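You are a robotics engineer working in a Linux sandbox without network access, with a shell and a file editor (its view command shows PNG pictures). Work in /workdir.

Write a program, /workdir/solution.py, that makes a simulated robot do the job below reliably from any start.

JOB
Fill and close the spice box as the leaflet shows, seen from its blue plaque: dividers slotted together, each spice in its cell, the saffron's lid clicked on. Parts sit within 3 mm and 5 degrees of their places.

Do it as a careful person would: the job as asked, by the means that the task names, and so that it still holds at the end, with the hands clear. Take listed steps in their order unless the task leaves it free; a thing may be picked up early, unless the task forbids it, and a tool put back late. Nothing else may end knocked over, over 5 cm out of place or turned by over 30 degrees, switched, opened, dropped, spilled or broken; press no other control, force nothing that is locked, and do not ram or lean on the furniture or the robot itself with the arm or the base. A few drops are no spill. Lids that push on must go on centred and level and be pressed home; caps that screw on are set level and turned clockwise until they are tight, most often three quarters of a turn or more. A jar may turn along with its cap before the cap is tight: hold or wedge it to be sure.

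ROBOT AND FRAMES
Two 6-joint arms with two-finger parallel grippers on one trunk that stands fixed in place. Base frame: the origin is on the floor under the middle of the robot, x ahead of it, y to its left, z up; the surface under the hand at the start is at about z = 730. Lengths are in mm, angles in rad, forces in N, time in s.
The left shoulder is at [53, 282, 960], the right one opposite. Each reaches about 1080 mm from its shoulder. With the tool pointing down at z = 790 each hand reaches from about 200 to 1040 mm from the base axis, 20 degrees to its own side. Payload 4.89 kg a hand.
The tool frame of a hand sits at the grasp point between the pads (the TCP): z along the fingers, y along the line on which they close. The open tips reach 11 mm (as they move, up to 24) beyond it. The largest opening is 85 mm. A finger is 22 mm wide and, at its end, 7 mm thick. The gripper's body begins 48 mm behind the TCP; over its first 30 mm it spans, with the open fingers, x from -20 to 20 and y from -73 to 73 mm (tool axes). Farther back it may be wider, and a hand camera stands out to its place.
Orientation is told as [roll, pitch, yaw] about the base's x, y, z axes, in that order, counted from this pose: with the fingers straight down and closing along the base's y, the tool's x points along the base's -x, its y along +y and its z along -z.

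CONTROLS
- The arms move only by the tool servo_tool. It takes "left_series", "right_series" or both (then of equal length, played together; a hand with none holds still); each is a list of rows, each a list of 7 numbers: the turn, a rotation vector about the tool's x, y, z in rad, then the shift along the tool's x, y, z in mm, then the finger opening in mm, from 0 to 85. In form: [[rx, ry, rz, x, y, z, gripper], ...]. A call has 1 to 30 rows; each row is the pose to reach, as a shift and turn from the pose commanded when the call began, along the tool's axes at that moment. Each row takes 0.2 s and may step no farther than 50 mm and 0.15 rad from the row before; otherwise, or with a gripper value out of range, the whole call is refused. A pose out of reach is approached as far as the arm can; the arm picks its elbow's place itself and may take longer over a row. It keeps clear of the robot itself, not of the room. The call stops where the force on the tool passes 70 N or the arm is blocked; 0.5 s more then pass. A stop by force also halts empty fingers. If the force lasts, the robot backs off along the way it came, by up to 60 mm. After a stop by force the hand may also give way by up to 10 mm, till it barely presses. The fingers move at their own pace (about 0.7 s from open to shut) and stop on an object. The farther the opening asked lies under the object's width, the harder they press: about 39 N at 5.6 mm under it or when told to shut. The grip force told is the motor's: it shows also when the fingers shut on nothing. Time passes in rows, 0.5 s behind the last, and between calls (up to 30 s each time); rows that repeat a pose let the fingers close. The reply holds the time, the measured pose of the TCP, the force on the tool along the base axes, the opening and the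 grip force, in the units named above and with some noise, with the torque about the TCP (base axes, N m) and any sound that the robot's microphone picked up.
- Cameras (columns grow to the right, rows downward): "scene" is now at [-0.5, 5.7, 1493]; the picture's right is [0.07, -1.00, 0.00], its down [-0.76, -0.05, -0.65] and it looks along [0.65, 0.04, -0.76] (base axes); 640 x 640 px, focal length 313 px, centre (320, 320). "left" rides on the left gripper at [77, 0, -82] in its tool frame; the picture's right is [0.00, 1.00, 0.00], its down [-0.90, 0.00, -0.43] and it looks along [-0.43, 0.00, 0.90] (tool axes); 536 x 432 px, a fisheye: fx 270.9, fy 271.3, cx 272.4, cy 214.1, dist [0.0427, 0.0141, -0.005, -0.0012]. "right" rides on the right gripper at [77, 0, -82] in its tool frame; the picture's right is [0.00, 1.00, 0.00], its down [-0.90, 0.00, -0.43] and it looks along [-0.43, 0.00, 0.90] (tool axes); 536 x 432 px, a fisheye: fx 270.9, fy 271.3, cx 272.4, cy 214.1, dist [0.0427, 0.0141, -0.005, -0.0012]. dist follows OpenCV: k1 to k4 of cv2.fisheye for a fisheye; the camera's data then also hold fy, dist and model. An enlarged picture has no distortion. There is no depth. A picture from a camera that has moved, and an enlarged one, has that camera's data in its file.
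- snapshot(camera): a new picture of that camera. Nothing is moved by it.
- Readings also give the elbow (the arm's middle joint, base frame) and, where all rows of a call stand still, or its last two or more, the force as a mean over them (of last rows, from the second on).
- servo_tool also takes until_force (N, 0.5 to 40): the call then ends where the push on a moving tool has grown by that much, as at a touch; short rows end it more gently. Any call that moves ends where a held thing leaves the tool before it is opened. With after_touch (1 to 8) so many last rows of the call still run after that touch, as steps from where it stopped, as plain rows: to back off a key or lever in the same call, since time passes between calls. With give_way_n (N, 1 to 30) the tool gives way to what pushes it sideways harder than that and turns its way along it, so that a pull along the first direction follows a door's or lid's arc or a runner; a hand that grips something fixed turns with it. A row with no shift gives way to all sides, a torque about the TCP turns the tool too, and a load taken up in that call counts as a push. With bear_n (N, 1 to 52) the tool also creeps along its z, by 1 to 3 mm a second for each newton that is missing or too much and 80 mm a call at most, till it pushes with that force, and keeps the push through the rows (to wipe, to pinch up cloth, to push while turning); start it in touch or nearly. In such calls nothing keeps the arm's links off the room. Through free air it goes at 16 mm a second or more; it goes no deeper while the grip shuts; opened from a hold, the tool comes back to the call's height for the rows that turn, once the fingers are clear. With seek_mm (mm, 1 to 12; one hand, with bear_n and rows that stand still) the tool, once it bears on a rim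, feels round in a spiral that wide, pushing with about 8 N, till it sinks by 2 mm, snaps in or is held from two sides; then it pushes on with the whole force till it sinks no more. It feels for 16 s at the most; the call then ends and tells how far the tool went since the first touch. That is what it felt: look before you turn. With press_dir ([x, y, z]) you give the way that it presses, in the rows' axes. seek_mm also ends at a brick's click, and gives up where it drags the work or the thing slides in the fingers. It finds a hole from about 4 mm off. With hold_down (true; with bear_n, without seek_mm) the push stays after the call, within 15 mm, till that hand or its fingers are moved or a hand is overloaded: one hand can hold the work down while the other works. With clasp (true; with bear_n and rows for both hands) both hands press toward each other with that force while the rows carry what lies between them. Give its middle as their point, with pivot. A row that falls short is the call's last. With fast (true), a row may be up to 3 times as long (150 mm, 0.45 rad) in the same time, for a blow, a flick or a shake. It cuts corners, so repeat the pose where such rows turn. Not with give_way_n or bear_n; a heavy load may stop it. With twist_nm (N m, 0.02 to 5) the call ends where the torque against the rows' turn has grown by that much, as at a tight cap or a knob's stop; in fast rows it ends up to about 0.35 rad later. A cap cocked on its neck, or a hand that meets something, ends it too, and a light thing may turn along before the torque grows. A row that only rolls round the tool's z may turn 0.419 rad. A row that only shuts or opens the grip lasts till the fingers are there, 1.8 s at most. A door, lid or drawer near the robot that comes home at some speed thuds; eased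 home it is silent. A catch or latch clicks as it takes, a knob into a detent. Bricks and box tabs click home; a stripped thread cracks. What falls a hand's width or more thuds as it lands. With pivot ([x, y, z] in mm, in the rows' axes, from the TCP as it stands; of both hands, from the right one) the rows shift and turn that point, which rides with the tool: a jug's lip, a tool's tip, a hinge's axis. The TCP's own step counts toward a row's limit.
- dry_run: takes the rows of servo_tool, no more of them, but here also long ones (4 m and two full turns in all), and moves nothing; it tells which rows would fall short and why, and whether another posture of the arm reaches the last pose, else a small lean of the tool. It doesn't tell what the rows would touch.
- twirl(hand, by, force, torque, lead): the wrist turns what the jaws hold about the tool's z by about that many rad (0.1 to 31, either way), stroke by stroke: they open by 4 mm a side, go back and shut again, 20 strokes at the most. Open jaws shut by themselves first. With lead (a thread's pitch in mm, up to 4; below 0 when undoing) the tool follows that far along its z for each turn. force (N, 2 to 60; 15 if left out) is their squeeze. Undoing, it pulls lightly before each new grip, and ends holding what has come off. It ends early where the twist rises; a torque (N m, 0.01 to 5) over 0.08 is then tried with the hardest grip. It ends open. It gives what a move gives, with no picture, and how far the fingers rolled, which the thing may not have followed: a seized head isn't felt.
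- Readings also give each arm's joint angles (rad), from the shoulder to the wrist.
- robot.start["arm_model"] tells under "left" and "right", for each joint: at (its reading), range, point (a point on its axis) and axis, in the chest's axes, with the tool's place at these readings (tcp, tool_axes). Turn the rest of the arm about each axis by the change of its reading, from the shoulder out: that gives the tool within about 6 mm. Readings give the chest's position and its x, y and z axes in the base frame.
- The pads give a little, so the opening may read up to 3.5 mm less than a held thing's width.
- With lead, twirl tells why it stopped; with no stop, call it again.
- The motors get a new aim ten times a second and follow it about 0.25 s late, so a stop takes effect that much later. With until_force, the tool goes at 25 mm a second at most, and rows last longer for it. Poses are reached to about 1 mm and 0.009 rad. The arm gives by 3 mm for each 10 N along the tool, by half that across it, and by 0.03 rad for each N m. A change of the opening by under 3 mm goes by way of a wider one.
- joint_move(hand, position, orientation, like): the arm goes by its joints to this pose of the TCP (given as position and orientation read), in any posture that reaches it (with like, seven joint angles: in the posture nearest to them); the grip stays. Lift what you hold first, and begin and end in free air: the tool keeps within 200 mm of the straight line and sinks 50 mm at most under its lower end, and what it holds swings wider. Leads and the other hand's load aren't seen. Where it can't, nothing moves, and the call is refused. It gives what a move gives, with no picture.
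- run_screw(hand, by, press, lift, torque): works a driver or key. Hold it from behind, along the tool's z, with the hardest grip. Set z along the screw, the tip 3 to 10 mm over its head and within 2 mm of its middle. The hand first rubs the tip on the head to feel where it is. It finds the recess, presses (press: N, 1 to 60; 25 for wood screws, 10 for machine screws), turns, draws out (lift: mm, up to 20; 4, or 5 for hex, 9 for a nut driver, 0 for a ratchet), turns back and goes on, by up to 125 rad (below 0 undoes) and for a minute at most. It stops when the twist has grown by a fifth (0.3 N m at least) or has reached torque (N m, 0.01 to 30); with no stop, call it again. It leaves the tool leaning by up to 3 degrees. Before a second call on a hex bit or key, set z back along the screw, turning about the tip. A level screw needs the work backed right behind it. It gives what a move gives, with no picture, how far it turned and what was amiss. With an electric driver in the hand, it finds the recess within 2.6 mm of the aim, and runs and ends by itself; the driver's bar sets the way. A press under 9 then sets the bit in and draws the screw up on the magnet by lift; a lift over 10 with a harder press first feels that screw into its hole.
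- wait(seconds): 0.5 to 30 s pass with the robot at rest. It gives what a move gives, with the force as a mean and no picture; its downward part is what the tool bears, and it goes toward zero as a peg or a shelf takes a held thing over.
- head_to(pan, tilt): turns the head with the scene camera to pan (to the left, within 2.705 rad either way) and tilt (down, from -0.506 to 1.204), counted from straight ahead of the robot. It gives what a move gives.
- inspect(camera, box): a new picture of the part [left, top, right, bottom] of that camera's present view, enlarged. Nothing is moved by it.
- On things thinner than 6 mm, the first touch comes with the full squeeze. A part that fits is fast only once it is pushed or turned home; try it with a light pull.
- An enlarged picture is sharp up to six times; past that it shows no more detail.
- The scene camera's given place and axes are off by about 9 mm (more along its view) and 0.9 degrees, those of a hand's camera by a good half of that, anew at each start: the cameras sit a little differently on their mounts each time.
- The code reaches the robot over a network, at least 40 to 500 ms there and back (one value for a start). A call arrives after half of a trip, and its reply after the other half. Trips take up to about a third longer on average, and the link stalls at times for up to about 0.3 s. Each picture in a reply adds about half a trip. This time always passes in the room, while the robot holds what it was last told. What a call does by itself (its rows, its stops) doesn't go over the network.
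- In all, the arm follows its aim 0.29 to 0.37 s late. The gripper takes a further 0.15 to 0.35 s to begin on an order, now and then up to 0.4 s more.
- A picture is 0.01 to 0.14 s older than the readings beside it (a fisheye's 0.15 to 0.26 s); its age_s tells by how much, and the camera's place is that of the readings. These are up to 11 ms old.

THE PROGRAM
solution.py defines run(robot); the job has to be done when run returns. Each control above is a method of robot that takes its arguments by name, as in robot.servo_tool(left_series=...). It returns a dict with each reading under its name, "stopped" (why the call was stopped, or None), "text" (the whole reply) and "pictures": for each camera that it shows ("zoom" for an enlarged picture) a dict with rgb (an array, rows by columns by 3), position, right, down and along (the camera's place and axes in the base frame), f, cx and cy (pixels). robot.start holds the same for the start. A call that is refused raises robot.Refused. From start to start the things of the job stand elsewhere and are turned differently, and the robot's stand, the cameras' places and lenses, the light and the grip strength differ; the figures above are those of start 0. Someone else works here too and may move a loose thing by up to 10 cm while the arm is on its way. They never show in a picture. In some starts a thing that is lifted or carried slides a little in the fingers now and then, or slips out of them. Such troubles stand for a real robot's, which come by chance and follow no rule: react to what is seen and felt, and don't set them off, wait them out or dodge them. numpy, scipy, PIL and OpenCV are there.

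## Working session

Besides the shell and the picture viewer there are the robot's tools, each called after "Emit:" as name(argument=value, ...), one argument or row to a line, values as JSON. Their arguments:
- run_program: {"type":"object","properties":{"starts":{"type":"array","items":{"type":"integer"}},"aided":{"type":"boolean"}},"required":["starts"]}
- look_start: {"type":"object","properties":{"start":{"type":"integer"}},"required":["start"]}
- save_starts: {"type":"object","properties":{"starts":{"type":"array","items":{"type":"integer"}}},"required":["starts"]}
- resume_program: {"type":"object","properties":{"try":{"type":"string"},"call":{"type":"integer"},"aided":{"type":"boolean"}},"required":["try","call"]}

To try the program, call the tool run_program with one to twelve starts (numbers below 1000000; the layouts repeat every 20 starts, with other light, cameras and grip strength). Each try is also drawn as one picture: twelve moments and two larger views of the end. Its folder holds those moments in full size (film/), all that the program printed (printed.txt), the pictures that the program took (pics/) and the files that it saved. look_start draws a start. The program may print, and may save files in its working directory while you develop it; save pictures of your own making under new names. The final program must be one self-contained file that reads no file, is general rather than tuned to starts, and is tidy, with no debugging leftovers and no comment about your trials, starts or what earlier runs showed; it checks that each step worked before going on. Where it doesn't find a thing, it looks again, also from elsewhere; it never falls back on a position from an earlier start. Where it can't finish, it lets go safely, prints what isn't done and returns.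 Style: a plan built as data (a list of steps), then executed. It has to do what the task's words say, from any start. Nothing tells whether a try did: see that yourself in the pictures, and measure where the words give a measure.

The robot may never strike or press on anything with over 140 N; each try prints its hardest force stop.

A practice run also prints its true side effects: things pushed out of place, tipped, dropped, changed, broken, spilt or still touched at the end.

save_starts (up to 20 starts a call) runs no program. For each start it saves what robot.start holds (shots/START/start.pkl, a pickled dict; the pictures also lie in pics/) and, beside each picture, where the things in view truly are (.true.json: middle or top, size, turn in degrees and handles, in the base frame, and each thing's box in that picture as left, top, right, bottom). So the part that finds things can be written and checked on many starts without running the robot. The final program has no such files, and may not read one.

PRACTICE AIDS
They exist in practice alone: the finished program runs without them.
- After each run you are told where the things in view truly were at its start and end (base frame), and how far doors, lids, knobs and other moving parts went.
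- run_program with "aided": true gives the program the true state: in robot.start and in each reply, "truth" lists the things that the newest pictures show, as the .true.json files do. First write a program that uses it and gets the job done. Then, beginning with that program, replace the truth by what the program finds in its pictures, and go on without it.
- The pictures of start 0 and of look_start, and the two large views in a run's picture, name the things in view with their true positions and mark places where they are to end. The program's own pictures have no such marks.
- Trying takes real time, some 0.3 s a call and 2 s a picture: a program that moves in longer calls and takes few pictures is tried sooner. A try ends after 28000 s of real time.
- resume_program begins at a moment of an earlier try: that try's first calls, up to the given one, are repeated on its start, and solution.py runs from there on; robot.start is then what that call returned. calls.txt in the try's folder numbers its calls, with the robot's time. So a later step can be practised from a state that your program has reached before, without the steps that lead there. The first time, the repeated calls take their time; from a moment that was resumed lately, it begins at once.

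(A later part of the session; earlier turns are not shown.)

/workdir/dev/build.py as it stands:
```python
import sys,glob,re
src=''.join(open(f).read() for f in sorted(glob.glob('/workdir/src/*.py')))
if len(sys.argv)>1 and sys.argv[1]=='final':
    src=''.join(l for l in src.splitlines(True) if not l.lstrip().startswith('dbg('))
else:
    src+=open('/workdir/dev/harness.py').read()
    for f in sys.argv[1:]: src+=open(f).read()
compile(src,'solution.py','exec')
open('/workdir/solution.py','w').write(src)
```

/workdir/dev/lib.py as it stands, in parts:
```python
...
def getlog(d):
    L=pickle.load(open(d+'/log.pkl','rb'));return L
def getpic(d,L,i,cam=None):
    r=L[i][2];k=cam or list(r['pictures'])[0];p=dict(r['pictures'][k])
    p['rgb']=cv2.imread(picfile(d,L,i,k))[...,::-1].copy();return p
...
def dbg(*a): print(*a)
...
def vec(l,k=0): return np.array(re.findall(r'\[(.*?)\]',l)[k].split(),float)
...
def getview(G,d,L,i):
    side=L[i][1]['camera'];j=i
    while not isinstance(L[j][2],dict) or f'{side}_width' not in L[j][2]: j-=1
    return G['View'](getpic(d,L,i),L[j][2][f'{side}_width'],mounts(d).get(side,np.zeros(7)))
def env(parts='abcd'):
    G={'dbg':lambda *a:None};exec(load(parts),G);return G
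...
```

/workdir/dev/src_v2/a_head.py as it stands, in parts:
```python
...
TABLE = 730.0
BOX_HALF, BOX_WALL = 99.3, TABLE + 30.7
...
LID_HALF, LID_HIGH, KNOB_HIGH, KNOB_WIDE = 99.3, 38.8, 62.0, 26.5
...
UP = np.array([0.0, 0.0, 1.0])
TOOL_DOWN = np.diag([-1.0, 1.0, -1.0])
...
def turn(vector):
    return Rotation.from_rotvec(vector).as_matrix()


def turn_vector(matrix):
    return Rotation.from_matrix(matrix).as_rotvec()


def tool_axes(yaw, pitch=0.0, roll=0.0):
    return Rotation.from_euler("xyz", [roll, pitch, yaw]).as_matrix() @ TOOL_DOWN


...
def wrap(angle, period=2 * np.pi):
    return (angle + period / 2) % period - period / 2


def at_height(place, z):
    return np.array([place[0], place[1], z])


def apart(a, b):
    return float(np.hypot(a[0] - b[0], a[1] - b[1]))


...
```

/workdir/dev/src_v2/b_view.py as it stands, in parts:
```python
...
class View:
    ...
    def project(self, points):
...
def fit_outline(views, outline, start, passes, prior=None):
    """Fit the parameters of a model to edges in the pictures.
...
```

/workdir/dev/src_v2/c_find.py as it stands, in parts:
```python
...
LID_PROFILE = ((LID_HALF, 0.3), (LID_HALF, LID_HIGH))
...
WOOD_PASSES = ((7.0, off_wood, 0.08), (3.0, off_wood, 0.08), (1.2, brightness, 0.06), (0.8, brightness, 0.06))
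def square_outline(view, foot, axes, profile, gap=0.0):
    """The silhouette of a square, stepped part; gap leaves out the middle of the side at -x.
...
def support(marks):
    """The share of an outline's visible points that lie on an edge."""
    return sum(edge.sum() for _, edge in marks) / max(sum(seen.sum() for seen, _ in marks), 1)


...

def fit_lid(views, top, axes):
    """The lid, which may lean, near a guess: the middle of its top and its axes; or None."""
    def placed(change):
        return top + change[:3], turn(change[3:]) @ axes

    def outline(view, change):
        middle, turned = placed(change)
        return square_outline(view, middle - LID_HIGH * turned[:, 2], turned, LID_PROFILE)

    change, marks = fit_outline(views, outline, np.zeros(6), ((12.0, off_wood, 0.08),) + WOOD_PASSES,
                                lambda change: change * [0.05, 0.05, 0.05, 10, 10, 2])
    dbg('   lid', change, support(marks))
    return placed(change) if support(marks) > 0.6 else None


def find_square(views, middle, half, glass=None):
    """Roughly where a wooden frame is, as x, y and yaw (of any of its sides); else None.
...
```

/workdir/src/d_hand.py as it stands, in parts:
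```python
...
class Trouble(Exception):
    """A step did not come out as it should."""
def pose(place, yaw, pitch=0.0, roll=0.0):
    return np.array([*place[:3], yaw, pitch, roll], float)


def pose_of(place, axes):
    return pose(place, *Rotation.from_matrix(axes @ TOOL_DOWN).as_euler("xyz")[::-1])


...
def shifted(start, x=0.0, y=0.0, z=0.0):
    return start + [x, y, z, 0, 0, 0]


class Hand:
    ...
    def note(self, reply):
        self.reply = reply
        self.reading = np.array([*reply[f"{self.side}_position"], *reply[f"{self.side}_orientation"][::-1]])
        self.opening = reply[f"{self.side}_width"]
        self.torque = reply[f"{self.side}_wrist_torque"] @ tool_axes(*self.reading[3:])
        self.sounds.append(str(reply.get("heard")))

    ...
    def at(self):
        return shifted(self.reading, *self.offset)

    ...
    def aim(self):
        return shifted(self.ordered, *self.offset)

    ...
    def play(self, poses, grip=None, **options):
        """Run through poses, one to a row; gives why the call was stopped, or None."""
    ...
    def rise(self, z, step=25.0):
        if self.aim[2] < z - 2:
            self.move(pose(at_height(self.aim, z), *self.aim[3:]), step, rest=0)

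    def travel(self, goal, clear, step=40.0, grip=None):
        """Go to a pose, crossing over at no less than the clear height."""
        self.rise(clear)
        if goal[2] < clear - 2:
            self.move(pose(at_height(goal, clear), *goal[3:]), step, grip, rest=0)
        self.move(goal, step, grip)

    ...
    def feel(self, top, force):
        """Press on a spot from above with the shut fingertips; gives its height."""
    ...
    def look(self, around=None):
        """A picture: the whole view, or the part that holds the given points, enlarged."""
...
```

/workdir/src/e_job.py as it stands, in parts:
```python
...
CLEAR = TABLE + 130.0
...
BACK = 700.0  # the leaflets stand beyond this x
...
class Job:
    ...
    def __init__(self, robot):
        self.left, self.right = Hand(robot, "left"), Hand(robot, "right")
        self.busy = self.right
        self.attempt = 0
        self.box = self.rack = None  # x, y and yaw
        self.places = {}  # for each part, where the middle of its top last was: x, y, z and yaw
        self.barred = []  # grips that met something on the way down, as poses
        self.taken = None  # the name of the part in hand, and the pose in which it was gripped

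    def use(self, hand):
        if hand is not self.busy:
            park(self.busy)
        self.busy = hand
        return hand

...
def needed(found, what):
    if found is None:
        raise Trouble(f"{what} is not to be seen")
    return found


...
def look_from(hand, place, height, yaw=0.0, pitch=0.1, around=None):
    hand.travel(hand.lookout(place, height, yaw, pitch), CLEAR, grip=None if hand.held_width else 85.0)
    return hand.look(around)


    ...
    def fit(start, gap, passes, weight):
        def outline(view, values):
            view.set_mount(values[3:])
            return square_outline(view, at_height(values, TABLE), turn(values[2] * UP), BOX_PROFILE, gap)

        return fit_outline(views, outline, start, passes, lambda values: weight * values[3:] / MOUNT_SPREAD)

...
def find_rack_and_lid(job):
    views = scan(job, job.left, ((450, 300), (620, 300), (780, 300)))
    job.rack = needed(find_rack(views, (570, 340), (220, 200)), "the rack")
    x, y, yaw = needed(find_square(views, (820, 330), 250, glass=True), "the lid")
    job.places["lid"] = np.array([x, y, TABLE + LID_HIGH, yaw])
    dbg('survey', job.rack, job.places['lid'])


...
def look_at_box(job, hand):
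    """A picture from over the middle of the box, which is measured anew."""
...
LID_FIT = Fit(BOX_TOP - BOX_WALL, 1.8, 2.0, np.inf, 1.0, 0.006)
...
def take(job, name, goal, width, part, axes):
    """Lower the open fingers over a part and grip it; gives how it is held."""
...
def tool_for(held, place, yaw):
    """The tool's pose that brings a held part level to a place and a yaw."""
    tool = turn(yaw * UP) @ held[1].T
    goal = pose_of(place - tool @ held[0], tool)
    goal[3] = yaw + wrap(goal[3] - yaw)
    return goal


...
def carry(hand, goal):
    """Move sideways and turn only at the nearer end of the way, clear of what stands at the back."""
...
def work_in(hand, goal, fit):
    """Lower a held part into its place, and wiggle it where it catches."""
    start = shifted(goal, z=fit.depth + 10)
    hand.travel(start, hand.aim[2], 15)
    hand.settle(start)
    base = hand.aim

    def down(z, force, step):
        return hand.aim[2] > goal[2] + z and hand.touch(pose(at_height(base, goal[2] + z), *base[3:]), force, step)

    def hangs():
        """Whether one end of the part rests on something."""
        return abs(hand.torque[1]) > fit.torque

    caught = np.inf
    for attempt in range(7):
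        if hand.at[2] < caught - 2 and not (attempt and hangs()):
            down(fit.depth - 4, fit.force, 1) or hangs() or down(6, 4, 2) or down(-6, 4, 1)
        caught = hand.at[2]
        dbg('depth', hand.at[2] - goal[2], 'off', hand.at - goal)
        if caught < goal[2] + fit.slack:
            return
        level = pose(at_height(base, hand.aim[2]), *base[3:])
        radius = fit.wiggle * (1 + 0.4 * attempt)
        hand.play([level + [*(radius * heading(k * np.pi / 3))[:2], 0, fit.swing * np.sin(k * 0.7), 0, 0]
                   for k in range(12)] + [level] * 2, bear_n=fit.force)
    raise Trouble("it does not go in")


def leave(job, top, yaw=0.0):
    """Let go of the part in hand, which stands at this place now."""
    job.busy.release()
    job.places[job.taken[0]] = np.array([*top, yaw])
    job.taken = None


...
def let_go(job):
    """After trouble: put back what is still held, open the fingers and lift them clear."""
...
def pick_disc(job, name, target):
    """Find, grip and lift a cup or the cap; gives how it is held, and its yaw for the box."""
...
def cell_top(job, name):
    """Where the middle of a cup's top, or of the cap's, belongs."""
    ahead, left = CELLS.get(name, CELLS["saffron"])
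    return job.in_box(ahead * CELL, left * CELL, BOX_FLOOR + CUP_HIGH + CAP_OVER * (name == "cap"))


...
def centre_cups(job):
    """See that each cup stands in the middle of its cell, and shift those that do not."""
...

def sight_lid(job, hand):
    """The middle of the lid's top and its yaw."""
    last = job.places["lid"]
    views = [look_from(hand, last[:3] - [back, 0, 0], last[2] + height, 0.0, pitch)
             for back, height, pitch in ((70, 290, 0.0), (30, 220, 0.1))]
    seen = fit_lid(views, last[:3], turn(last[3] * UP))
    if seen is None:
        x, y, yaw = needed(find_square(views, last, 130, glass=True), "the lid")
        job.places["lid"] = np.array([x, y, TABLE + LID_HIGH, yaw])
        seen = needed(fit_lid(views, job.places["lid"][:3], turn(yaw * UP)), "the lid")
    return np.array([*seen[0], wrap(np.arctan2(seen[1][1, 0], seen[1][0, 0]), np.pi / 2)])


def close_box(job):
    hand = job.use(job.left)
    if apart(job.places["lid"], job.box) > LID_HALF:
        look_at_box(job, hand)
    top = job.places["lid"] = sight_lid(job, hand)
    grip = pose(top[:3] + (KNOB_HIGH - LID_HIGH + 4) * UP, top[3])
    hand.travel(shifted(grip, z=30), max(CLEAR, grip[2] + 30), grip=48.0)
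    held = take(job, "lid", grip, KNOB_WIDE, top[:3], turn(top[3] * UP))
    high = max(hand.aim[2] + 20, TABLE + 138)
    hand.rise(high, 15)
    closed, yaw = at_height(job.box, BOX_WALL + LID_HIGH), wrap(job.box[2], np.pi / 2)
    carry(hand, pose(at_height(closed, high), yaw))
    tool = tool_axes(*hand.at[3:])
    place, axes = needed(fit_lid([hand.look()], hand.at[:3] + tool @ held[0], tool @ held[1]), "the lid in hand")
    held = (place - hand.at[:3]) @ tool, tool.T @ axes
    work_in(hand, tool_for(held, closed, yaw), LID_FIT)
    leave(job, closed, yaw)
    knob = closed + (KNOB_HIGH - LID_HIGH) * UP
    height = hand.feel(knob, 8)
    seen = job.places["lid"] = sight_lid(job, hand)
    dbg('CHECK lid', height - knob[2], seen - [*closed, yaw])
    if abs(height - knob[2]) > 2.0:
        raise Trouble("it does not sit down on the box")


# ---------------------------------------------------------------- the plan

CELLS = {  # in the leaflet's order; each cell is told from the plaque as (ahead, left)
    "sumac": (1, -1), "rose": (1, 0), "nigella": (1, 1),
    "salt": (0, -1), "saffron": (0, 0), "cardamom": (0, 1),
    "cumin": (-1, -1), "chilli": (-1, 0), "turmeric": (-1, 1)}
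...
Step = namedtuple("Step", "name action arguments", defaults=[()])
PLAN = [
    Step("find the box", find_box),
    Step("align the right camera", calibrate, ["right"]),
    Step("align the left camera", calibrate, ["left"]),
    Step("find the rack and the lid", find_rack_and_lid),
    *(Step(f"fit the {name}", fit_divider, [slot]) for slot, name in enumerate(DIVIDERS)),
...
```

```bash
cd /workdir && python3 - <<'E'
def sub(path, old, new):
    s=open(path).read()
    assert s.count(old)==1, (path, old, s.count(old))
    open(path,'w').write(s.replace(old,new))
J='src/e_job.py'; F='src/c_find.py'
sub(J,'''    for attempt in range(7):
        if hand.at[2] < caught - 2''','''    for attempt in range(8):
        if hand.at[2] < caught - 2''')
sub(J,'''        level = pose(at_height(base, hand.aim[2]), *base[3:])
        radius =''','''        level = pose(at_height(base, hand.aim[2]), *base[3:])
        if attempt % 2 == 0 and caught > goal[2] + fit.depth - 1 and apart(hand.at, goal) > 1.0:
            base[:2] += 0.8 * (goal - hand.at)[:2]
            hand.play([shifted(level, z=2), *[pose(at_height(base, level[2] + 2), *base[3:])] * 3])
            caught = np.inf
            continue
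        radius =''')
sub(J,'''    """Lower a held part into its place, and wiggle it where it catches."""''','''    """Lower a held part into its place; where it catches, aim better or wiggle it."""''')

sub(F,'''def fit_lid(views, top, axes):
    """The lid, which may lean, near a guess: the middle of its top and its axes; or None."""
    def placed(change):
        return top + change[:3], turn(change[3:]) @ axes

    def outline(view, change):
        middle, turned = placed(change)
        return square_outline(view, middle - LID_HIGH * turned[:, 2], turned, LID_PROFILE)

    change, marks = fit_outline(views, outline, np.zeros(6), ((12.0, off_wood, 0.08),) + WOOD_PASSES,
                                lambda change: change * [0.05, 0.05, 0.05, 10, 10, 2])
    dbg('   lid', change, support(marks))
    return placed(change) if support(marks) > 0.6 else None
''','''def fit_lid(views, top, axes, in_hand=False):
    """The lid near a guess: the share of its outline that shows, the middle of its top and its axes.

    It may lean; between the fingers, which close along its y, only about that axis.
    """
    def placed(change):
        return top + axes @ change[:3], axes @ turn(change[3:])

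    def outline(view, change):
        middle, turned = placed(change)
        return square_outline(view, middle - LID_HIGH * turned[:, 2], turned, LID_PROFILE)

    stiffness = [0.05, 1.0, 0.05, 300, 10, 2] if in_hand else [0.05, 0.05, 0.05, 10, 10, 2]
    change, marks = max((fit_outline(views, outline, np.zeros(6), passes, lambda change: change * stiffness)
                         for passes in (WOOD_PASSES[1:], ((12.0, off_wood, 0.08),) + WOOD_PASSES)),
                        key=lambda fit: support(fit[1]))
    dbg('   lid', change, support(marks))
    return support(marks), *placed(change)
''')
s=open(J).read()
a=s.index('def sight_lid(job, hand):'); b=s.index('# ---------------------------------------------------------------- the plan')
s=s[:a]+'''def sight_lid(job, hand):
    """Measure the lid, and note its place; gives the middle of its top and its axes."""
    last = job.places["lid"]
    views = [look_from(hand, last[:3] - [back, 0, 0], last[2] + height, 0.0, pitch)
             for back, height, pitch in ((70, 290, 0.0), (30, 220, 0.1))]
    share, top, axes = fit_lid(views, last[:3], turn(last[3] * UP))
    if share < 0.7:
        x, y, yaw = needed(find_square(views, last, 130, glass=True), "the lid")
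        share, top, axes = fit_lid(views, np.array([x, y, TABLE + LID_HIGH]), turn(yaw * UP))
    if share < 0.6:
        raise Trouble("the lid is not to be seen")
    yaw = np.arctan2(axes[1, 0], axes[0, 0])
    job.places["lid"] = np.array([*top, wrap(yaw, np.pi / 2)])
    return top, axes @ turn((job.places["lid"][3] - yaw) * UP)


def move_lid(job, place, yaw):
    """Take the lid by its knob, and set it down with the middle of its top at a place."""
    hand = job.use(job.left)
    top, axes = sight_lid(job, hand)
    grip = pose_of(top + (KNOB_HIGH - LID_HIGH + 4) * axes[:, 2], axes @ TOOL_DOWN)
    hand.travel(shifted(grip, z=30), max(CLEAR, grip[2] + 30), grip=48.0)
    held = take(job, "lid", grip, KNOB_WIDE, top, axes)
    high = max(hand.aim[2] + 20, TABLE + 138)
    hand.rise(high, 15)
    carry(hand, pose(at_height(place, high), yaw))
    tool = tool_axes(*hand.at[3:])
    share, top, axes = fit_lid([hand.look()], hand.at[:3] + tool @ held[0], tool @ held[1], in_hand=True)
    if share < 0.6:
        raise Trouble("the lid does not hang as it should")
    work_in(hand, tool_for(((top - hand.at[:3]) @ tool, tool.T @ axes), place, yaw), LID_FIT)
    leave(job, place, yaw)


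def close_box(job):
    hand = job.use(job.left)
    if job.attempt:
        if apart(sight_lid(job, hand)[0], job.box) < 2 * LID_HALF:
            move_lid(job, job.lid_home[:3], wrap(job.lid_home[3], np.pi / 2))
        centre_cups(job)
    look_at_box(job, hand)
    closed = at_height(job.box, BOX_WALL + LID_HIGH)
    move_lid(job, closed, wrap(job.box[2], np.pi / 2))
    knob = closed + (KNOB_HIGH - LID_HIGH) * UP
    height = hand.feel(knob, 8)
    sight_lid(job, hand)
    dbg('CHECK lid', height - knob[2], job.places['lid'] - [*closed, wrap(job.box[2], np.pi / 2)])
    if abs(height - knob[2]) > 2.0:
        raise Trouble("it does not sit down on the box")


'''+s[b:]
open(J,'w').write(s)
sub(J,'''    job.places["lid"] = np.array([x, y, TABLE + LID_HIGH, yaw])
    dbg('survey',''','''    job.lid_home = np.array([x, y, TABLE + LID_HIGH, yaw])
    job.places["lid"] = job.lid_home.copy()
    dbg('survey',''')
sub(J,'''        self.places = {}''','''        self.lid_home = None  # where the lid lay at first, told like the places
        self.places = {}''')
E
cat > dev/t_lid3.py <<'E'
import sys;sys.path.insert(0,'dev')
from lib import *
G=env('abcde');globals().update(G)
for d in sorted(glob.glob('runs/023*')+glob.glob('runs/016*')):
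    L=getlog(d);T=open(d+'/dbg.txt').read().split('\n')
    for k,l in enumerate(T):
        if 'held lid' in l:
            held=vec(l)*[1,0,1]
            nxt=[x for x in T[k+1:k+8] if '   lid [' in x and 'CHECK' not in x]
            if not nxt or any('TROUBLE' in x for x in T[k+1:k+4]): continue
            i=int(nxt[0].split()[0][1:]);v=getview(G,d,L,i)
            tool=v.tool_axes;top=v.tool_at+tool@held;axes=tool@TOOL_DOWN
            for wrong in (0,0.1):
                ax=axes@turn([0,wrong,0])
                sh,t,a=fit_lid([v],top,ax,True)
                print(d[5:] if not wrong else '',round(sh,2),(t-top)@axes,np.round(turn_vector(axes.T@a),4).tolist(),end=' | ')
            print()
E
python3 dev/t_lid3.py
```

```text
016_start39 1.0 [-0.23 -0.2   0.15] [-0.0001, -0.0016, 0.0005] |  1.0 [-0.23 -0.2   0.15] [-0.0, -0.0016, 0.0005] | 
016_start41 0.92 [-0.15 -0.1   0.13] [-0.0002, 0.0, -0.0015] |  0.92 [-0.15 -0.09  0.13] [-0.0002, 0.0, -0.0015] | 
016_start44 0.9 [-0.03  0.31  0.26] [0.0004, -0.0018, -0.0032] |  0.9 [-0.03  0.32  0.26] [0.0002, -0.0018, -0.0032] | 
016_start45 0.95 [ 0.13 -0.27  0.29] [-0.0001, -0.0001, 0.0012] |  0.95 [ 0.14 -0.28  0.29] [0.0, -0.0, 0.0012] | 
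016_start46 1.0 [-0.17 -0.03  0.41] [-0.0, -0.0029, 0.0017] |  1.0 [-0.17 -0.04  0.41] [0.0, -0.0029, 0.0017] | 
016_start47 0.96 [0.23 0.64 0.15] [0.0005, -0.0065, 0.0046] |  0.96 [0.23 0.62 0.15] [0.0007, -0.0065, 0.0045] | 
016_start50 1.0 [-0.37 -0.54 -3.  ] [-0.0002, -0.0017, -0.003] |  1.0 [-0.37 -0.52 -3.01] [-0.0003, -0.0017, -0.0029] | 
016_start51 1.0 [-0.15  0.36 -0.04] [0.0003, -0.0033, -0.0045] |  1.0 [-0.15  0.39 -0.04] [0.0001, -0.0033, -0.0045] | 
016_start52 0.97 [-0.33  0.38  0.31] [0.0003, -0.0012, -0.0029] |  0.97 [-0.33  0.4   0.31] [0.0002, -0.0011, -0.0029] | 
023_start60 1.0 [-0.26  0.35 -0.1 ] [0.0003, -0.0013, -0.0019] |  1.0 [-0.26  0.36 -0.1 ] [0.0002, -0.0013, -0.0019] | 
023_start61 0.94 [-0.75  0.17  0.35] [0.0003, -0.0035, 0.002] |  0.94 [-0.75  0.17  0.35] [0.0004, -0.0035, 0.002] | 
023_start62 1.0 [0.5  0.21 0.28] [0.0004, 0.0012, 0.0036] |  1.0 [0.5  0.19 0.28] [0.0006, 0.0012, 0.0035] | 
023_start63 0.97 [0.04 0.05 0.08] [0.0001, -0.0021, 0.0031] |  0.97 [0.05 0.04 0.08] [0.0003, -0.002, 0.0031] | 
023_start64 0.95 [-0.33 -0.15  0.03] [-0.0001, 0.0018, 0.0014] |  0.95 [-0.33 -0.15  0.03] [0.0, 0.0018, 0.0014] | 
023_start65 0.95 [0.26 0.13 0.11] [0.0002, 0.0003, -0.0026] |  0.95 [0.26 0.14 0.11] [0.0001, 0.0003, -0.0026] | 
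023_start66 1.0 [0.21 0.09 0.18] [0.0005, 0.0017, 0.0024] |  1.0 [0.21 0.08 0.18] [0.0005, 0.0017, 0.0024] | 
023_start67 0.99 [-0.39  0.92  0.09] [0.0007, -0.0054, 0.0044] |  0.99 [-0.39  0.9   0.09] [0.0008, -0.0054, 0.0043] | 
023_start68 1.0 [0.21 0.41 0.25] [0.0003, 0.0005, 0.0024] |  1.0 [0.21 0.4  0.25] [0.0004, 0.0006, 0.0023] | 
023_start69 0.97 [-0.12  0.09  0.36] [0.0002, 0.0028, -0.0024] |  0.97 [-0.12  0.1   0.36] [0.0, 0.0029, -0.0024] | 
023_start69 0.9 [0.11 0.33 0.07] [0.0003, -0.0048, -0.0015] |  0.9 [0.11 0.33 0.07] [0.0002, -0.0048, -0.0015] | 
023_start69 0.91 [ 0.38 -0.43  0.03] [-0.0001, -0.0016, -0.0074] |  0.91 [ 0.38 -0.39  0.04] [-0.0005, -0.0016, -0.0073] | 
023_start69 0.9 [0.13 0.11 0.19] [0.0002, -0.0046, -0.0033] |  0.9 [0.13 0.13 0.19] [0.0, -0.0046, -0.0033] | 
023_start70 1.0 [-0.36 -0.65  0.36] [-0.0001, -0.0058, 0.0025] |  1.0 [-0.36 -0.66  0.36] [0.0, -0.0057, 0.0025] | 
023_start71 0.99 [ 0.17 -0.04 -0.09] [0.0, -0.0014, 0.006] |  0.99 [ 0.17 -0.07 -0.09] [0.0003, -0.0014, 0.0059] | 
```

```bash
cd /workdir && cat > dev/x_lid.py <<'E'


# ---- experiment: lose the lid on its way
_carry = carry
_SHARE = [None]


def carry(hand, goal):
    if _SHARE[0] is None or hand.held_width < 20 or hand.held_width > 30:
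        return _carry(hand, goal)
    share, _SHARE[0] = _SHARE[0], None
    start = hand.aim
    corner = pose((goal[0], start[1], start[2]), *start[3:])
    path = [*np.linspace(start, corner, int(apart(start, corner) / 25) + 2)[1:], *np.linspace(corner, goal, int(apart(goal, corner) / 25) + 2)[1:]]
    k = int(share * len(path))
    path = (path + [path[-1]] * 6)[:k + 4]
    for s in range(0, max(k - 8, 0), 8):
        pass
    if k > 8:
        hand.play(path[:k - 6])
        path, k = path[k - 6:], 6
    series = hand.series(path)
    for i, row in enumerate(series['left_series']):
        row[6] = 0.0 if i < k - 2 else 40.0
    hand.held_width = 0.0
    hand.note(hand.robot.servo_tool(**series))
    hand.ordered, hand.grip = hand.reading.copy(), 40.0
    dbg('DROP lid', share)
    raise Trouble('lost')


def arm(job, share):
    if apart(job.places['lid'], job.box) < 50:
        move_lid(job, job.lid_home[:3], wrap(job.lid_home[3], np.pi / 2))
    _SHARE[0] = share


_close = PLAN.pop()
for _s in (0.25, 0.45, 0.6, 0.75, 1.0, 0.88):
    PLAN += [Step('arm', arm, [_s]), _close]
ATTEMPTS = 4
E
python3 dev/build.py dev/x_lid.py
```

```text
(no output)
```

Emit:
run_program(
  starts=[60,62,70],
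  aided=true,
)

```text
start 60: the program ran to its end; ended at 1594 s after 793 calls; force stops 0; side effects: none; picture: runs/024_start60/film.png
truly, at the start (base frame, mm): spice box middle [619.0, 70.0, 748.0], turned -90.0 degrees; dark divider middle [423.0, 343.0, 750.0], turned -129.0 degrees; dark divider middle [447.0, 324.0, 750.0], turned -129.0 degrees; pale divider middle [470.0, 306.0, 750.0], turned -129.0 degrees; pale divider middle [494.0, 287.0, 750.0], turned -129.0 degrees; turmeric cup middle [597.0, -240.0, 753.0], turned 123.0 degrees; chilli cup middle [594.0, -316.0, 753.0], turned 83.0 degrees; cumin cup middle [446.0, -164.0, 753.0], turned 38.0 degrees; cardamom cup middle [544.0, -104.0, 753.0], turned -25.0 degrees; saffron cup middle [498.0, -242.0, 753.0], turned -6.0 degrees; salt cup middle [725.0, -103.0, 753.0], turned 179.0 degrees; nigella cup middle [445.0, 117.0, 753.0], turned 5.0 degrees; rose petal cup middle [766.0, 175.0, 753.0], turned -20.0 degrees; sumac cup middle [672.0, -174.0, 753.0], turned -5.0 degrees; spice box lid middle [810.0, 358.0, 761.0], turned -87.0 degrees; saffron cup lid middle [718.0, -289.0, 736.0], turned 111.0 degrees
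truly, at the end (base frame, mm): spice box middle [619.0, 71.0, 748.0], turned -90.0 degrees; dark divider middle [649.0, 71.0, 752.0], turned 90.0 degrees; dark divider middle [590.0, 71.0, 752.0], turned 90.0 degrees; pale divider middle [620.0, 101.0, 752.0], turned -180.0 degrees; pale divider middle [620.0, 42.0, 752.0], turned -180.0 degrees; turmeric cup middle [560.0, 130.0, 760.0], turned 168.0 degrees; chilli cup middle [561.0, 70.0, 760.0], turned 93.0 degrees; cumin cup middle [561.0, 13.0, 760.0], turned -7.0 degrees; cardamom cup middle [620.0, 130.0, 760.0], turned -70.0 degrees; saffron cup middle [619.0, 72.0, 760.0], turned -52.0 degrees; salt cup middle [619.0, 12.0, 760.0], turned 134.0 degrees; nigella cup middle [679.0, 129.0, 760.0], turned -39.0 degrees; rose petal cup middle [678.0, 70.0, 760.0], turned 25.0 degrees; sumac cup middle [679.0, 12.0, 760.0], turned -50.0 degrees; spice box lid middle [620.0, 232.0, 787.0], turned -88.0 degrees; saffron cup lid middle [619.0, 72.0, 780.0], turned 156.0 degrees
close the box: lost
close the box: lost
close the box: lost
close the box: lost
close the box: the lid is not to be seen
close the box: the lid is not to be seen
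close the box: the lid is not to be seen
Not done: close the box; arm; close the box; arm; close the box

start 62: the program ran to its end; ended at 856 s after 371 calls; force stops 0; side effects: none; picture: runs/024_start62/film.png
truly, at the start (base frame, mm): spice box middle [509.0, 26.0, 748.0], turned -119.0 degrees; dark divider middle [571.0, 335.0, 750.0], turned -106.0 degrees; dark divider middle [600.0, 327.0, 750.0], turned -106.0 degrees; pale divider middle [629.0, 318.0, 750.0], turned -106.0 degrees; pale divider middle [658.0, 310.0, 750.0], turned -106.0 degrees; turmeric cup middle [817.0, -175.0, 753.0], turned 34.0 degrees; chilli cup middle [777.0, -44.0, 753.0], turned 138.0 degrees; cumin cup middle [706.0, 68.0, 753.0], turned -34.0 degrees; cardamom cup middle [726.0, -129.0, 753.0], turned -1.0 degrees; saffron cup middle [786.0, 42.0, 753.0], turned 78.0 degrees; salt cup middle [629.0, -226.0, 753.0], turned -24.0 degrees; nigella cup middle [728.0, -199.0, 753.0], turned -13.0 degrees; rose petal cup middle [713.0, 169.0, 753.0], turned -144.0 degrees; sumac cup middle [441.0, -300.0, 753.0], turned -105.0 degrees; spice box lid middle [887.0, 358.0, 761.0], turned -81.0 degrees; saffron cup lid middle [835.0, 132.0, 736.0], turned -89.0 degrees
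truly, at the end (base frame, mm): spice box middle [509.0, 26.0, 748.0], turned -119.0 degrees; dark divider middle [535.0, 12.0, 752.0], turned -119.0 degrees; dark divider middle [484.0, 40.0, 752.0], turned -119.0 degrees; pale divider middle [524.0, 52.0, 752.0], turned 151.0 degrees; pale divider middle [495.0, 0.0, 752.0], turned 151.0 degrees; turmeric cup middle [817.0, -175.0, 753.0], turned 34.0 degrees; chilli cup middle [777.0, -44.0, 753.0], turned 138.0 degrees; cumin cup middle [706.0, 68.0, 753.0], turned -34.0 degrees; cardamom cup middle [726.0, -129.0, 753.0], turned -1.0 degrees; saffron cup middle [786.0, 42.0, 753.0], turned 78.0 degrees; salt cup middle [627.0, -227.0, 753.0], turned -24.0 degrees; nigella cup middle [678.0, -219.0, 754.0], turned 118.0 degrees; rose petal cup middle [560.0, -3.0, 760.0], turned -128.0 degrees; sumac cup middle [533.0, -55.0, 760.0], turned -88.0 degrees; spice box lid middle [887.0, 358.0, 761.0], turned -81.0 degrees; saffron cup lid middle [835.0, 132.0, 736.0], turned -89.0 degrees
fit the near dark divider: the part slipped out of the fingers
put the nigella in its cell: the part slipped out of the fingers
put the nigella in its cell: the part slipped out of the fingers
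put the nigella in its cell: the nigella is not to be seen
put the nigella in its cell: the nigella is not to be seen
Not done: put the nigella in its cell; put the salt in its cell; put the saffron in its cell; put the cardamom in its cell; put the cumin in its cell; put the chilli in its cell; put the turmeric in its cell; click the saffron's lid on; centre the cups; arm; close the box; arm; close the box; arm; close the box; arm; close the box; arm; close the box; arm; close the box

start 70: the program ran to its end; ended at 1827 s after 894 calls; force stops 0; side effects: none; picture: runs/024_start70/film.png
truly, at the start (base frame, mm): spice box middle [518.0, 79.0, 748.0], turned -52.0 degrees; dark divider middle [568.0, 350.0, 750.0], turned -102.0 degrees; dark divider middle [597.0, 344.0, 750.0], turned -102.0 degrees; pale divider middle [627.0, 338.0, 750.0], turned -102.0 degrees; pale divider middle [656.0, 331.0, 750.0], turned -102.0 degrees; turmeric cup middle [529.0, -157.0, 753.0], turned -163.0 degrees; chilli cup middle [417.0, -200.0, 753.0], turned -25.0 degrees; cumin cup middle [744.0, -204.0, 753.0], turned -153.0 degrees; cardamom cup middle [615.0, -231.0, 753.0], turned -8.0 degrees; saffron cup middle [867.0, -322.0, 753.0], turned 163.0 degrees; salt cup middle [659.0, -144.0, 753.0], turned 151.0 degrees; nigella cup middle [512.0, -241.0, 753.0], turned 13.0 degrees; rose petal cup middle [759.0, -100.0, 753.0], turned 96.0 degrees; sumac cup middle [777.0, -302.0, 753.0], turned -24.0 degrees; spice box lid middle [850.0, 335.0, 761.0], turned -98.0 degrees; saffron cup lid middle [717.0, 24.0, 736.0], turned -54.0 degrees
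truly, at the end (base frame, mm): spice box middle [519.0, 79.0, 748.0], turned -53.0 degrees; dark divider middle [543.0, 97.0, 752.0], turned 128.0 degrees; dark divider middle [496.0, 62.0, 752.0], turned 128.0 degrees; pale divider middle [501.0, 103.0, 752.0], turned -142.0 degrees; pale divider middle [537.0, 57.0, 752.0], turned -142.0 degrees; turmeric cup middle [435.0, 90.0, 760.0], turned -171.0 degrees; chilli cup middle [470.0, 43.0, 760.0], turned -33.0 degrees; cumin cup middle [506.0, -4.0, 760.0], turned -160.0 degrees; cardamom cup middle [483.0, 126.0, 760.0], turned -15.0 degrees; salt cup middle [555.0, 32.0, 760.0], turned 143.0 degrees; nigella cup middle [529.0, 160.0, 760.0], turned -12.0 degrees; rose petal cup middle [565.0, 115.0, 760.0], turned 89.0 degrees; sumac cup middle [599.0, 70.0, 760.0], turned -32.0 degrees; spice box lid middle [527.0, 112.0, 800.0], turned -57.0 degrees; saffron cup lid middle [519.0, 79.0, 780.0], turned -62.0 degrees; green roti cloth middle [506.0, -581.0, 748.0]
close the box: lost
close the box: lost
close the box: lost
close the box: lost
close the box: the lid is not to be seen
close the box: the lid is not to be seen
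close the box: lost
close the box: the lid is not to be seen
close the box: the lid is not to be seen
close the box: the lid is not to be seen
Not done: close the box; arm; close the box
```

```bash
cd /workdir && sed -n '/STEP put the nigella in its cell 0/,/STEP put the nigella in its cell 3/p' runs/024_start62/dbg.txt | cut -c1-200 | grep -v "play .* None \[.* 8[45]\.[0-9]* $" | head -70
```

```text
#262 STEP put the nigella in its cell 0
#266    disc [727.27 -198.42 776.00 23.74] (0.94)
#266 pick nigella [727.27 -198.42 776.00] right -0.80 0.28 0.00
#269    centre [727.27 -198.42 776.00] [1.000 -0.200 0.0000] 0.89
#271    play right 1 {} None [726.25 -198.57 829.60 -0.798 0.0050 0.0020] -0.40 -0.04 60.70 
#272    play right 5 {'until_force': 4} None [727.25 -198.67 804.30 -0.798 0.0050 0.0020] 0.40 0.01 60.70 
#273    play right 2 {} None [727.15 -198.67 804.30 -0.798 0.0050 0.0020] -0.90 0.02 60.70 
#274    play right 3 {} None [728.15 -198.47 805.50 -0.798 -0.0020 -0.0030] -0.60 -0.01 60.70 
#275    play right 6 {'until_force': 4} None [728.65 -198.37 783.50 -0.798 -0.0020 -0.0030] -0.10 -0.01 60.70 
#276    play right 5 {} None [728.65 -198.37 783.70 -0.798 -0.0020 -0.0050] 0.30 -0.01 48.10 
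#276 held nigella [0.0970 -0.411 7.71]
#277    play right 8 {} stopped in row 8 (right hand): the held thing left the tool; the commanded pose is now the measured one [728.85 -198.37 854.80 -0.798 -0.0020 -0.0030] 0.30 0.01 0.00 
#277 TROUBLE the part slipped out of the fingers 
#278    play right 5 {} None [728.75 -198.27 854.70 -0.798 -0.0020 -0.0030] -0.10 -0.03 10.60 
#279    play right 3 {} None [728.55 -198.27 885.40 -0.798 -0.0020 -0.0030] -0.10 0.01 10.60 
#279 STEP put the nigella in its cell 1
#283    disc [717.55 -202.65 776.00 23.64] (1.00)
#291    disc [717.43 -202.26 777.41 23.29] (0.93, 0.94, 1.00)
#291 noted nigella [717.43 -202.26 776.00 0.0000]
#295    disc [717.97 -202.08 776.00 23.50] (1.00)
#295 pick nigella [717.97 -202.08 776.00] right 0.60 0.28 0.00
#298    centre [717.97 -202.08 776.00] [0.700 0.400 0.0000] 0.91
#300    play right 1 {} None [717.63 -201.45 830.23 0.602 0.0020 -0.0030] 0.20 0.04 60.90 
#301    play right 5 {'until_force': 4} None [718.83 -201.65 805.33 0.602 0.0020 -0.0020] -0.30 -0.04 60.90 
#302    play right 2 {} None [718.83 -201.65 805.43 0.602 0.0020 -0.0030] 0.60 -0.00 60.90 
#303    play right 6 {'until_force': 4} None [719.13 -201.45 784.13 0.602 0.0020 -0.0030] 0.10 0.01 60.90 
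#304    play right 5 {} None [719.03 -201.55 784.23 0.602 0.0020 -0.0030] 0.20 0.02 48.90 
#304 held nigella [0.353 0.115 8.23]
#305    play right 8 {} None [718.83 -201.55 860.23 0.602 0.0020 -0.0030] -1.30 0.02 48.90 
#306    play right 11 {} stopped in row 10 (right hand): the held thing left the tool; the commanded pose is now the measured one [570.63 -202.25 858.93 0.600 -0.0050 -0.0050] -0.70 0.04 0.10 
#306 TROUBLE the part slipped out of the fingers 
#307    play right 5 {} None [572.63 -201.85 859.63 0.602 -0.0060 -0.0070] -0.30 0.03 10.80 
#308    play right 4 {} None [572.03 -202.25 890.03 0.602 -0.0070 -0.0070] 1.00 -0.00 10.80 
#308 STEP put the nigella in its cell 2
#320 noted nigella None
#343    disc [478.91 103.58 775.42 24.78] (0.33, 0.35, 0.35)
#343    disc [448.41 55.05 775.34 24.06] (0.15, 0.38, 0.47)
#343    disc [536.53 80.85 770.84 25.52] (0.36, 0.42, 0.46)
#343    disc [499.97 27.76 770.14 24.54] (0.36, 0.42, 0.65)
#343    disc [427.13 11.75 773.36 24.78] (0.19, 0.39, 0.40)
#343    disc [591.43 51.45 774.51 24.51] (0.17, 0.32, 0.51)
#343 noted nigella None
#343 TROUBLE the nigella is not to be seen 
#345 STEP put the nigella in its cell 3
```

View /workdir/runs/024_start62/film.png

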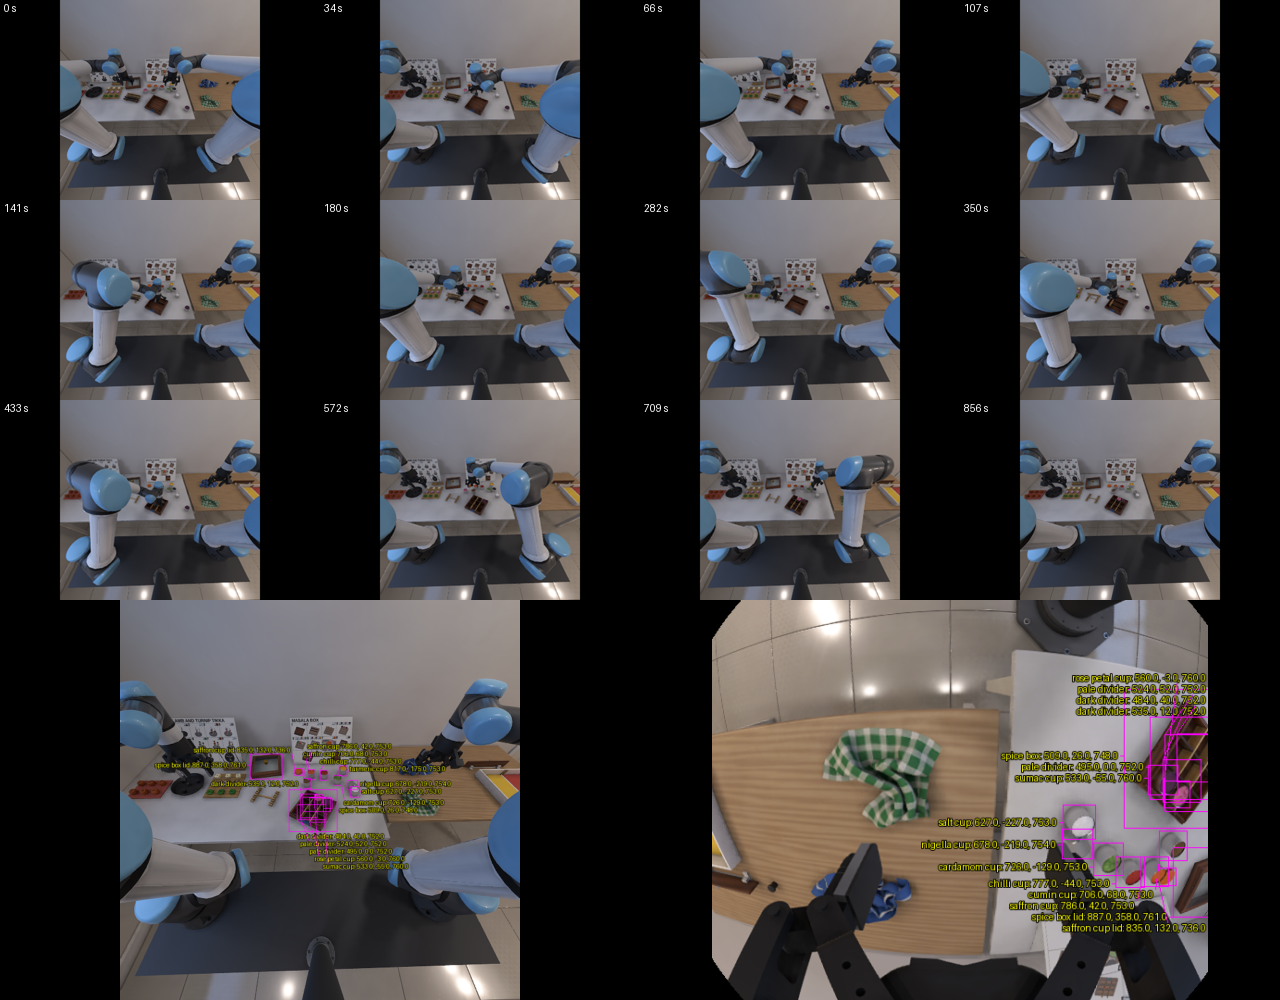

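```bash
cd /workdir && python3 - <<'E'
import sys;sys.path.insert(0,'dev')
from lib import *
d='runs/024_start62';L=getlog(d)
ims=[]
for i in range(308,321):
    if L[i][0]=='snapshot':
        t=[x for x in L[i][2]['truth'] if 'nigella' in x['name']]
        print(i,t)
        p=getpic(d,L,i);G=env();v=getview(G,d,L,i)
        c=v.project(np.array([678,-219,754.]));x,y=int(c[0]),int(c[1])
        im=cv2.copyMakeBorder(p['rgb'],60,60,60,60,0)[y:y+120,x:x+120]
        ims.append(cv2.resize(im,None,fx=2.6,fy=2.6,interpolation=cv2.INTER_CUBIC))
cv2.imwrite('tmp/m.png',np.hstack(ims)[...,::-1])
E
```

```text
312 [{'name': 'nigella cup', 'centre': [678.0, -219.0, 754.0], 'size': [49.0, 49.0, 46.0], 'yaw': 118.0, 'tilt': 90, 'foot_top_z': [726.0, 782.0]}]
314 [{'name': 'nigella cup', 'centre': [678.0, -219.0, 754.0], 'size': [49.0, 49.0, 46.0], 'yaw': 118.0, 'tilt': 90, 'foot_top_z': [726.0, 782.0]}]
316 [{'name': 'nigella cup', 'centre': [678.0, -219.0, 754.0], 'size': [49.0, 49.0, 46.0], 'yaw': 118.0, 'tilt': 90, 'foot_top_z': [726.0, 782.0]}]
318 [{'name': 'nigella cup', 'centre': [678.0, -219.0, 754.0], 'size': [49.0, 49.0, 46.0], 'yaw': 118.0, 'tilt': 90, 'foot_top_z': [726.0, 782.0]}]
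320 [{'name': 'nigella cup', 'centre': [678.0, -219.0, 754.0], 'size': [49.0, 49.0, 46.0], 'yaw': 118.0, 'tilt': 90, 'foot_top_z': [726.0, 782.0]}]
```

View /workdir/tmp/m.png

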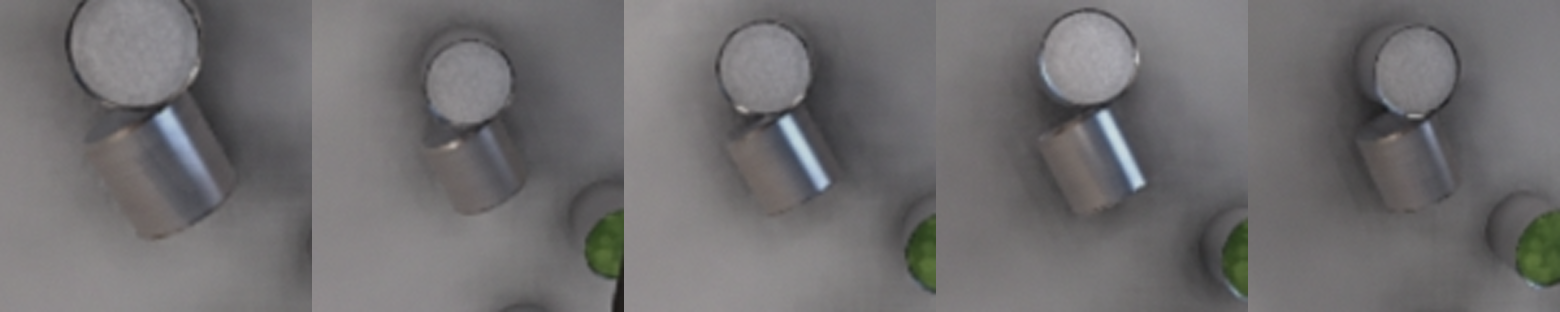

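```bash
cd /workdir && cat > dev/x_cupdrop.py <<'E'


# ---- experiment: lose each cup once on its way, and see how it lies
_RNG = np.random.default_rng(1)


def drop_on_way(job, hand, goal, k):
    hand.rise(goal[2])
    start = hand.aim
    near, far = sorted((hand.aim, goal), key=lambda end: end[0])
    stops = [start] + [pose((near[0], far[1], hand.aim[2]), *far[3:])] * int(far[0] > max(BACK, near[0] + 30)) + [goal]
    path = []
    for a, b in zip(stops, stops[1:]):
        path += list(np.linspace(a, b, int(max(apart(a, b) / 25, np.abs(a[3:] - b[3:]).sum() / 0.13)) + 2)[1:])
    k = min(k, len(path) + 1)
    path = (path + [path[-1]] * 8)[:k + 4]
    series = hand.series(path)
    for i, row in enumerate(series[hand.side + '_series']):
        row[6] = 0.0 if i < k - 2 else 64.0
    hand.held_width = 0.0
    hand.note(hand.robot.servo_tool(**series))
    hand.ordered, hand.grip = hand.reading.copy(), 64.0
    dbg('DROP', job.taken[0], k, len(path))


def drop_cup(job, name):
    if job.attempt:
        return
    held, yaw = pick_disc(job, name, cell_top(job, name))
    hand = job.busy
    rng = np.random.default_rng(int(abs(job.box[0] * 1000) + sum(map(ord, name))) % 100000)
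    drop_on_way(job, hand, pose(at_height(job.box, CLEAR - 20 * (name == 'cap')), wrap(job.box[2] + yaw), hand.aim[4]), int(rng.integers(1, 13)))
    let_go(job)
    spot = job.places[name][:3]
    for shift in ((-60, 0, 0), (0, 0, 0)):
        look_from(hand, spot + shift, TABLE + 300)
    key = 'lid' if name == 'cap' else name
    r = hand.robot.snapshot(camera=hand.side)
    print(name, [(t['centre'], t['tilt']) for t in r['truth'] if key in t['name'] and 'box' not in t['name'] and (key == 'lid' or 'lid' not in t['name'])])
    job.places.pop(name)


PLAN[:] = PLAN[:9] + [Step('drop ' + n, drop_cup, [n]) for n in [*CELLS, 'cap']]
E
python3 dev/build.py dev/x_cupdrop.py
```

```text
(no output)
```

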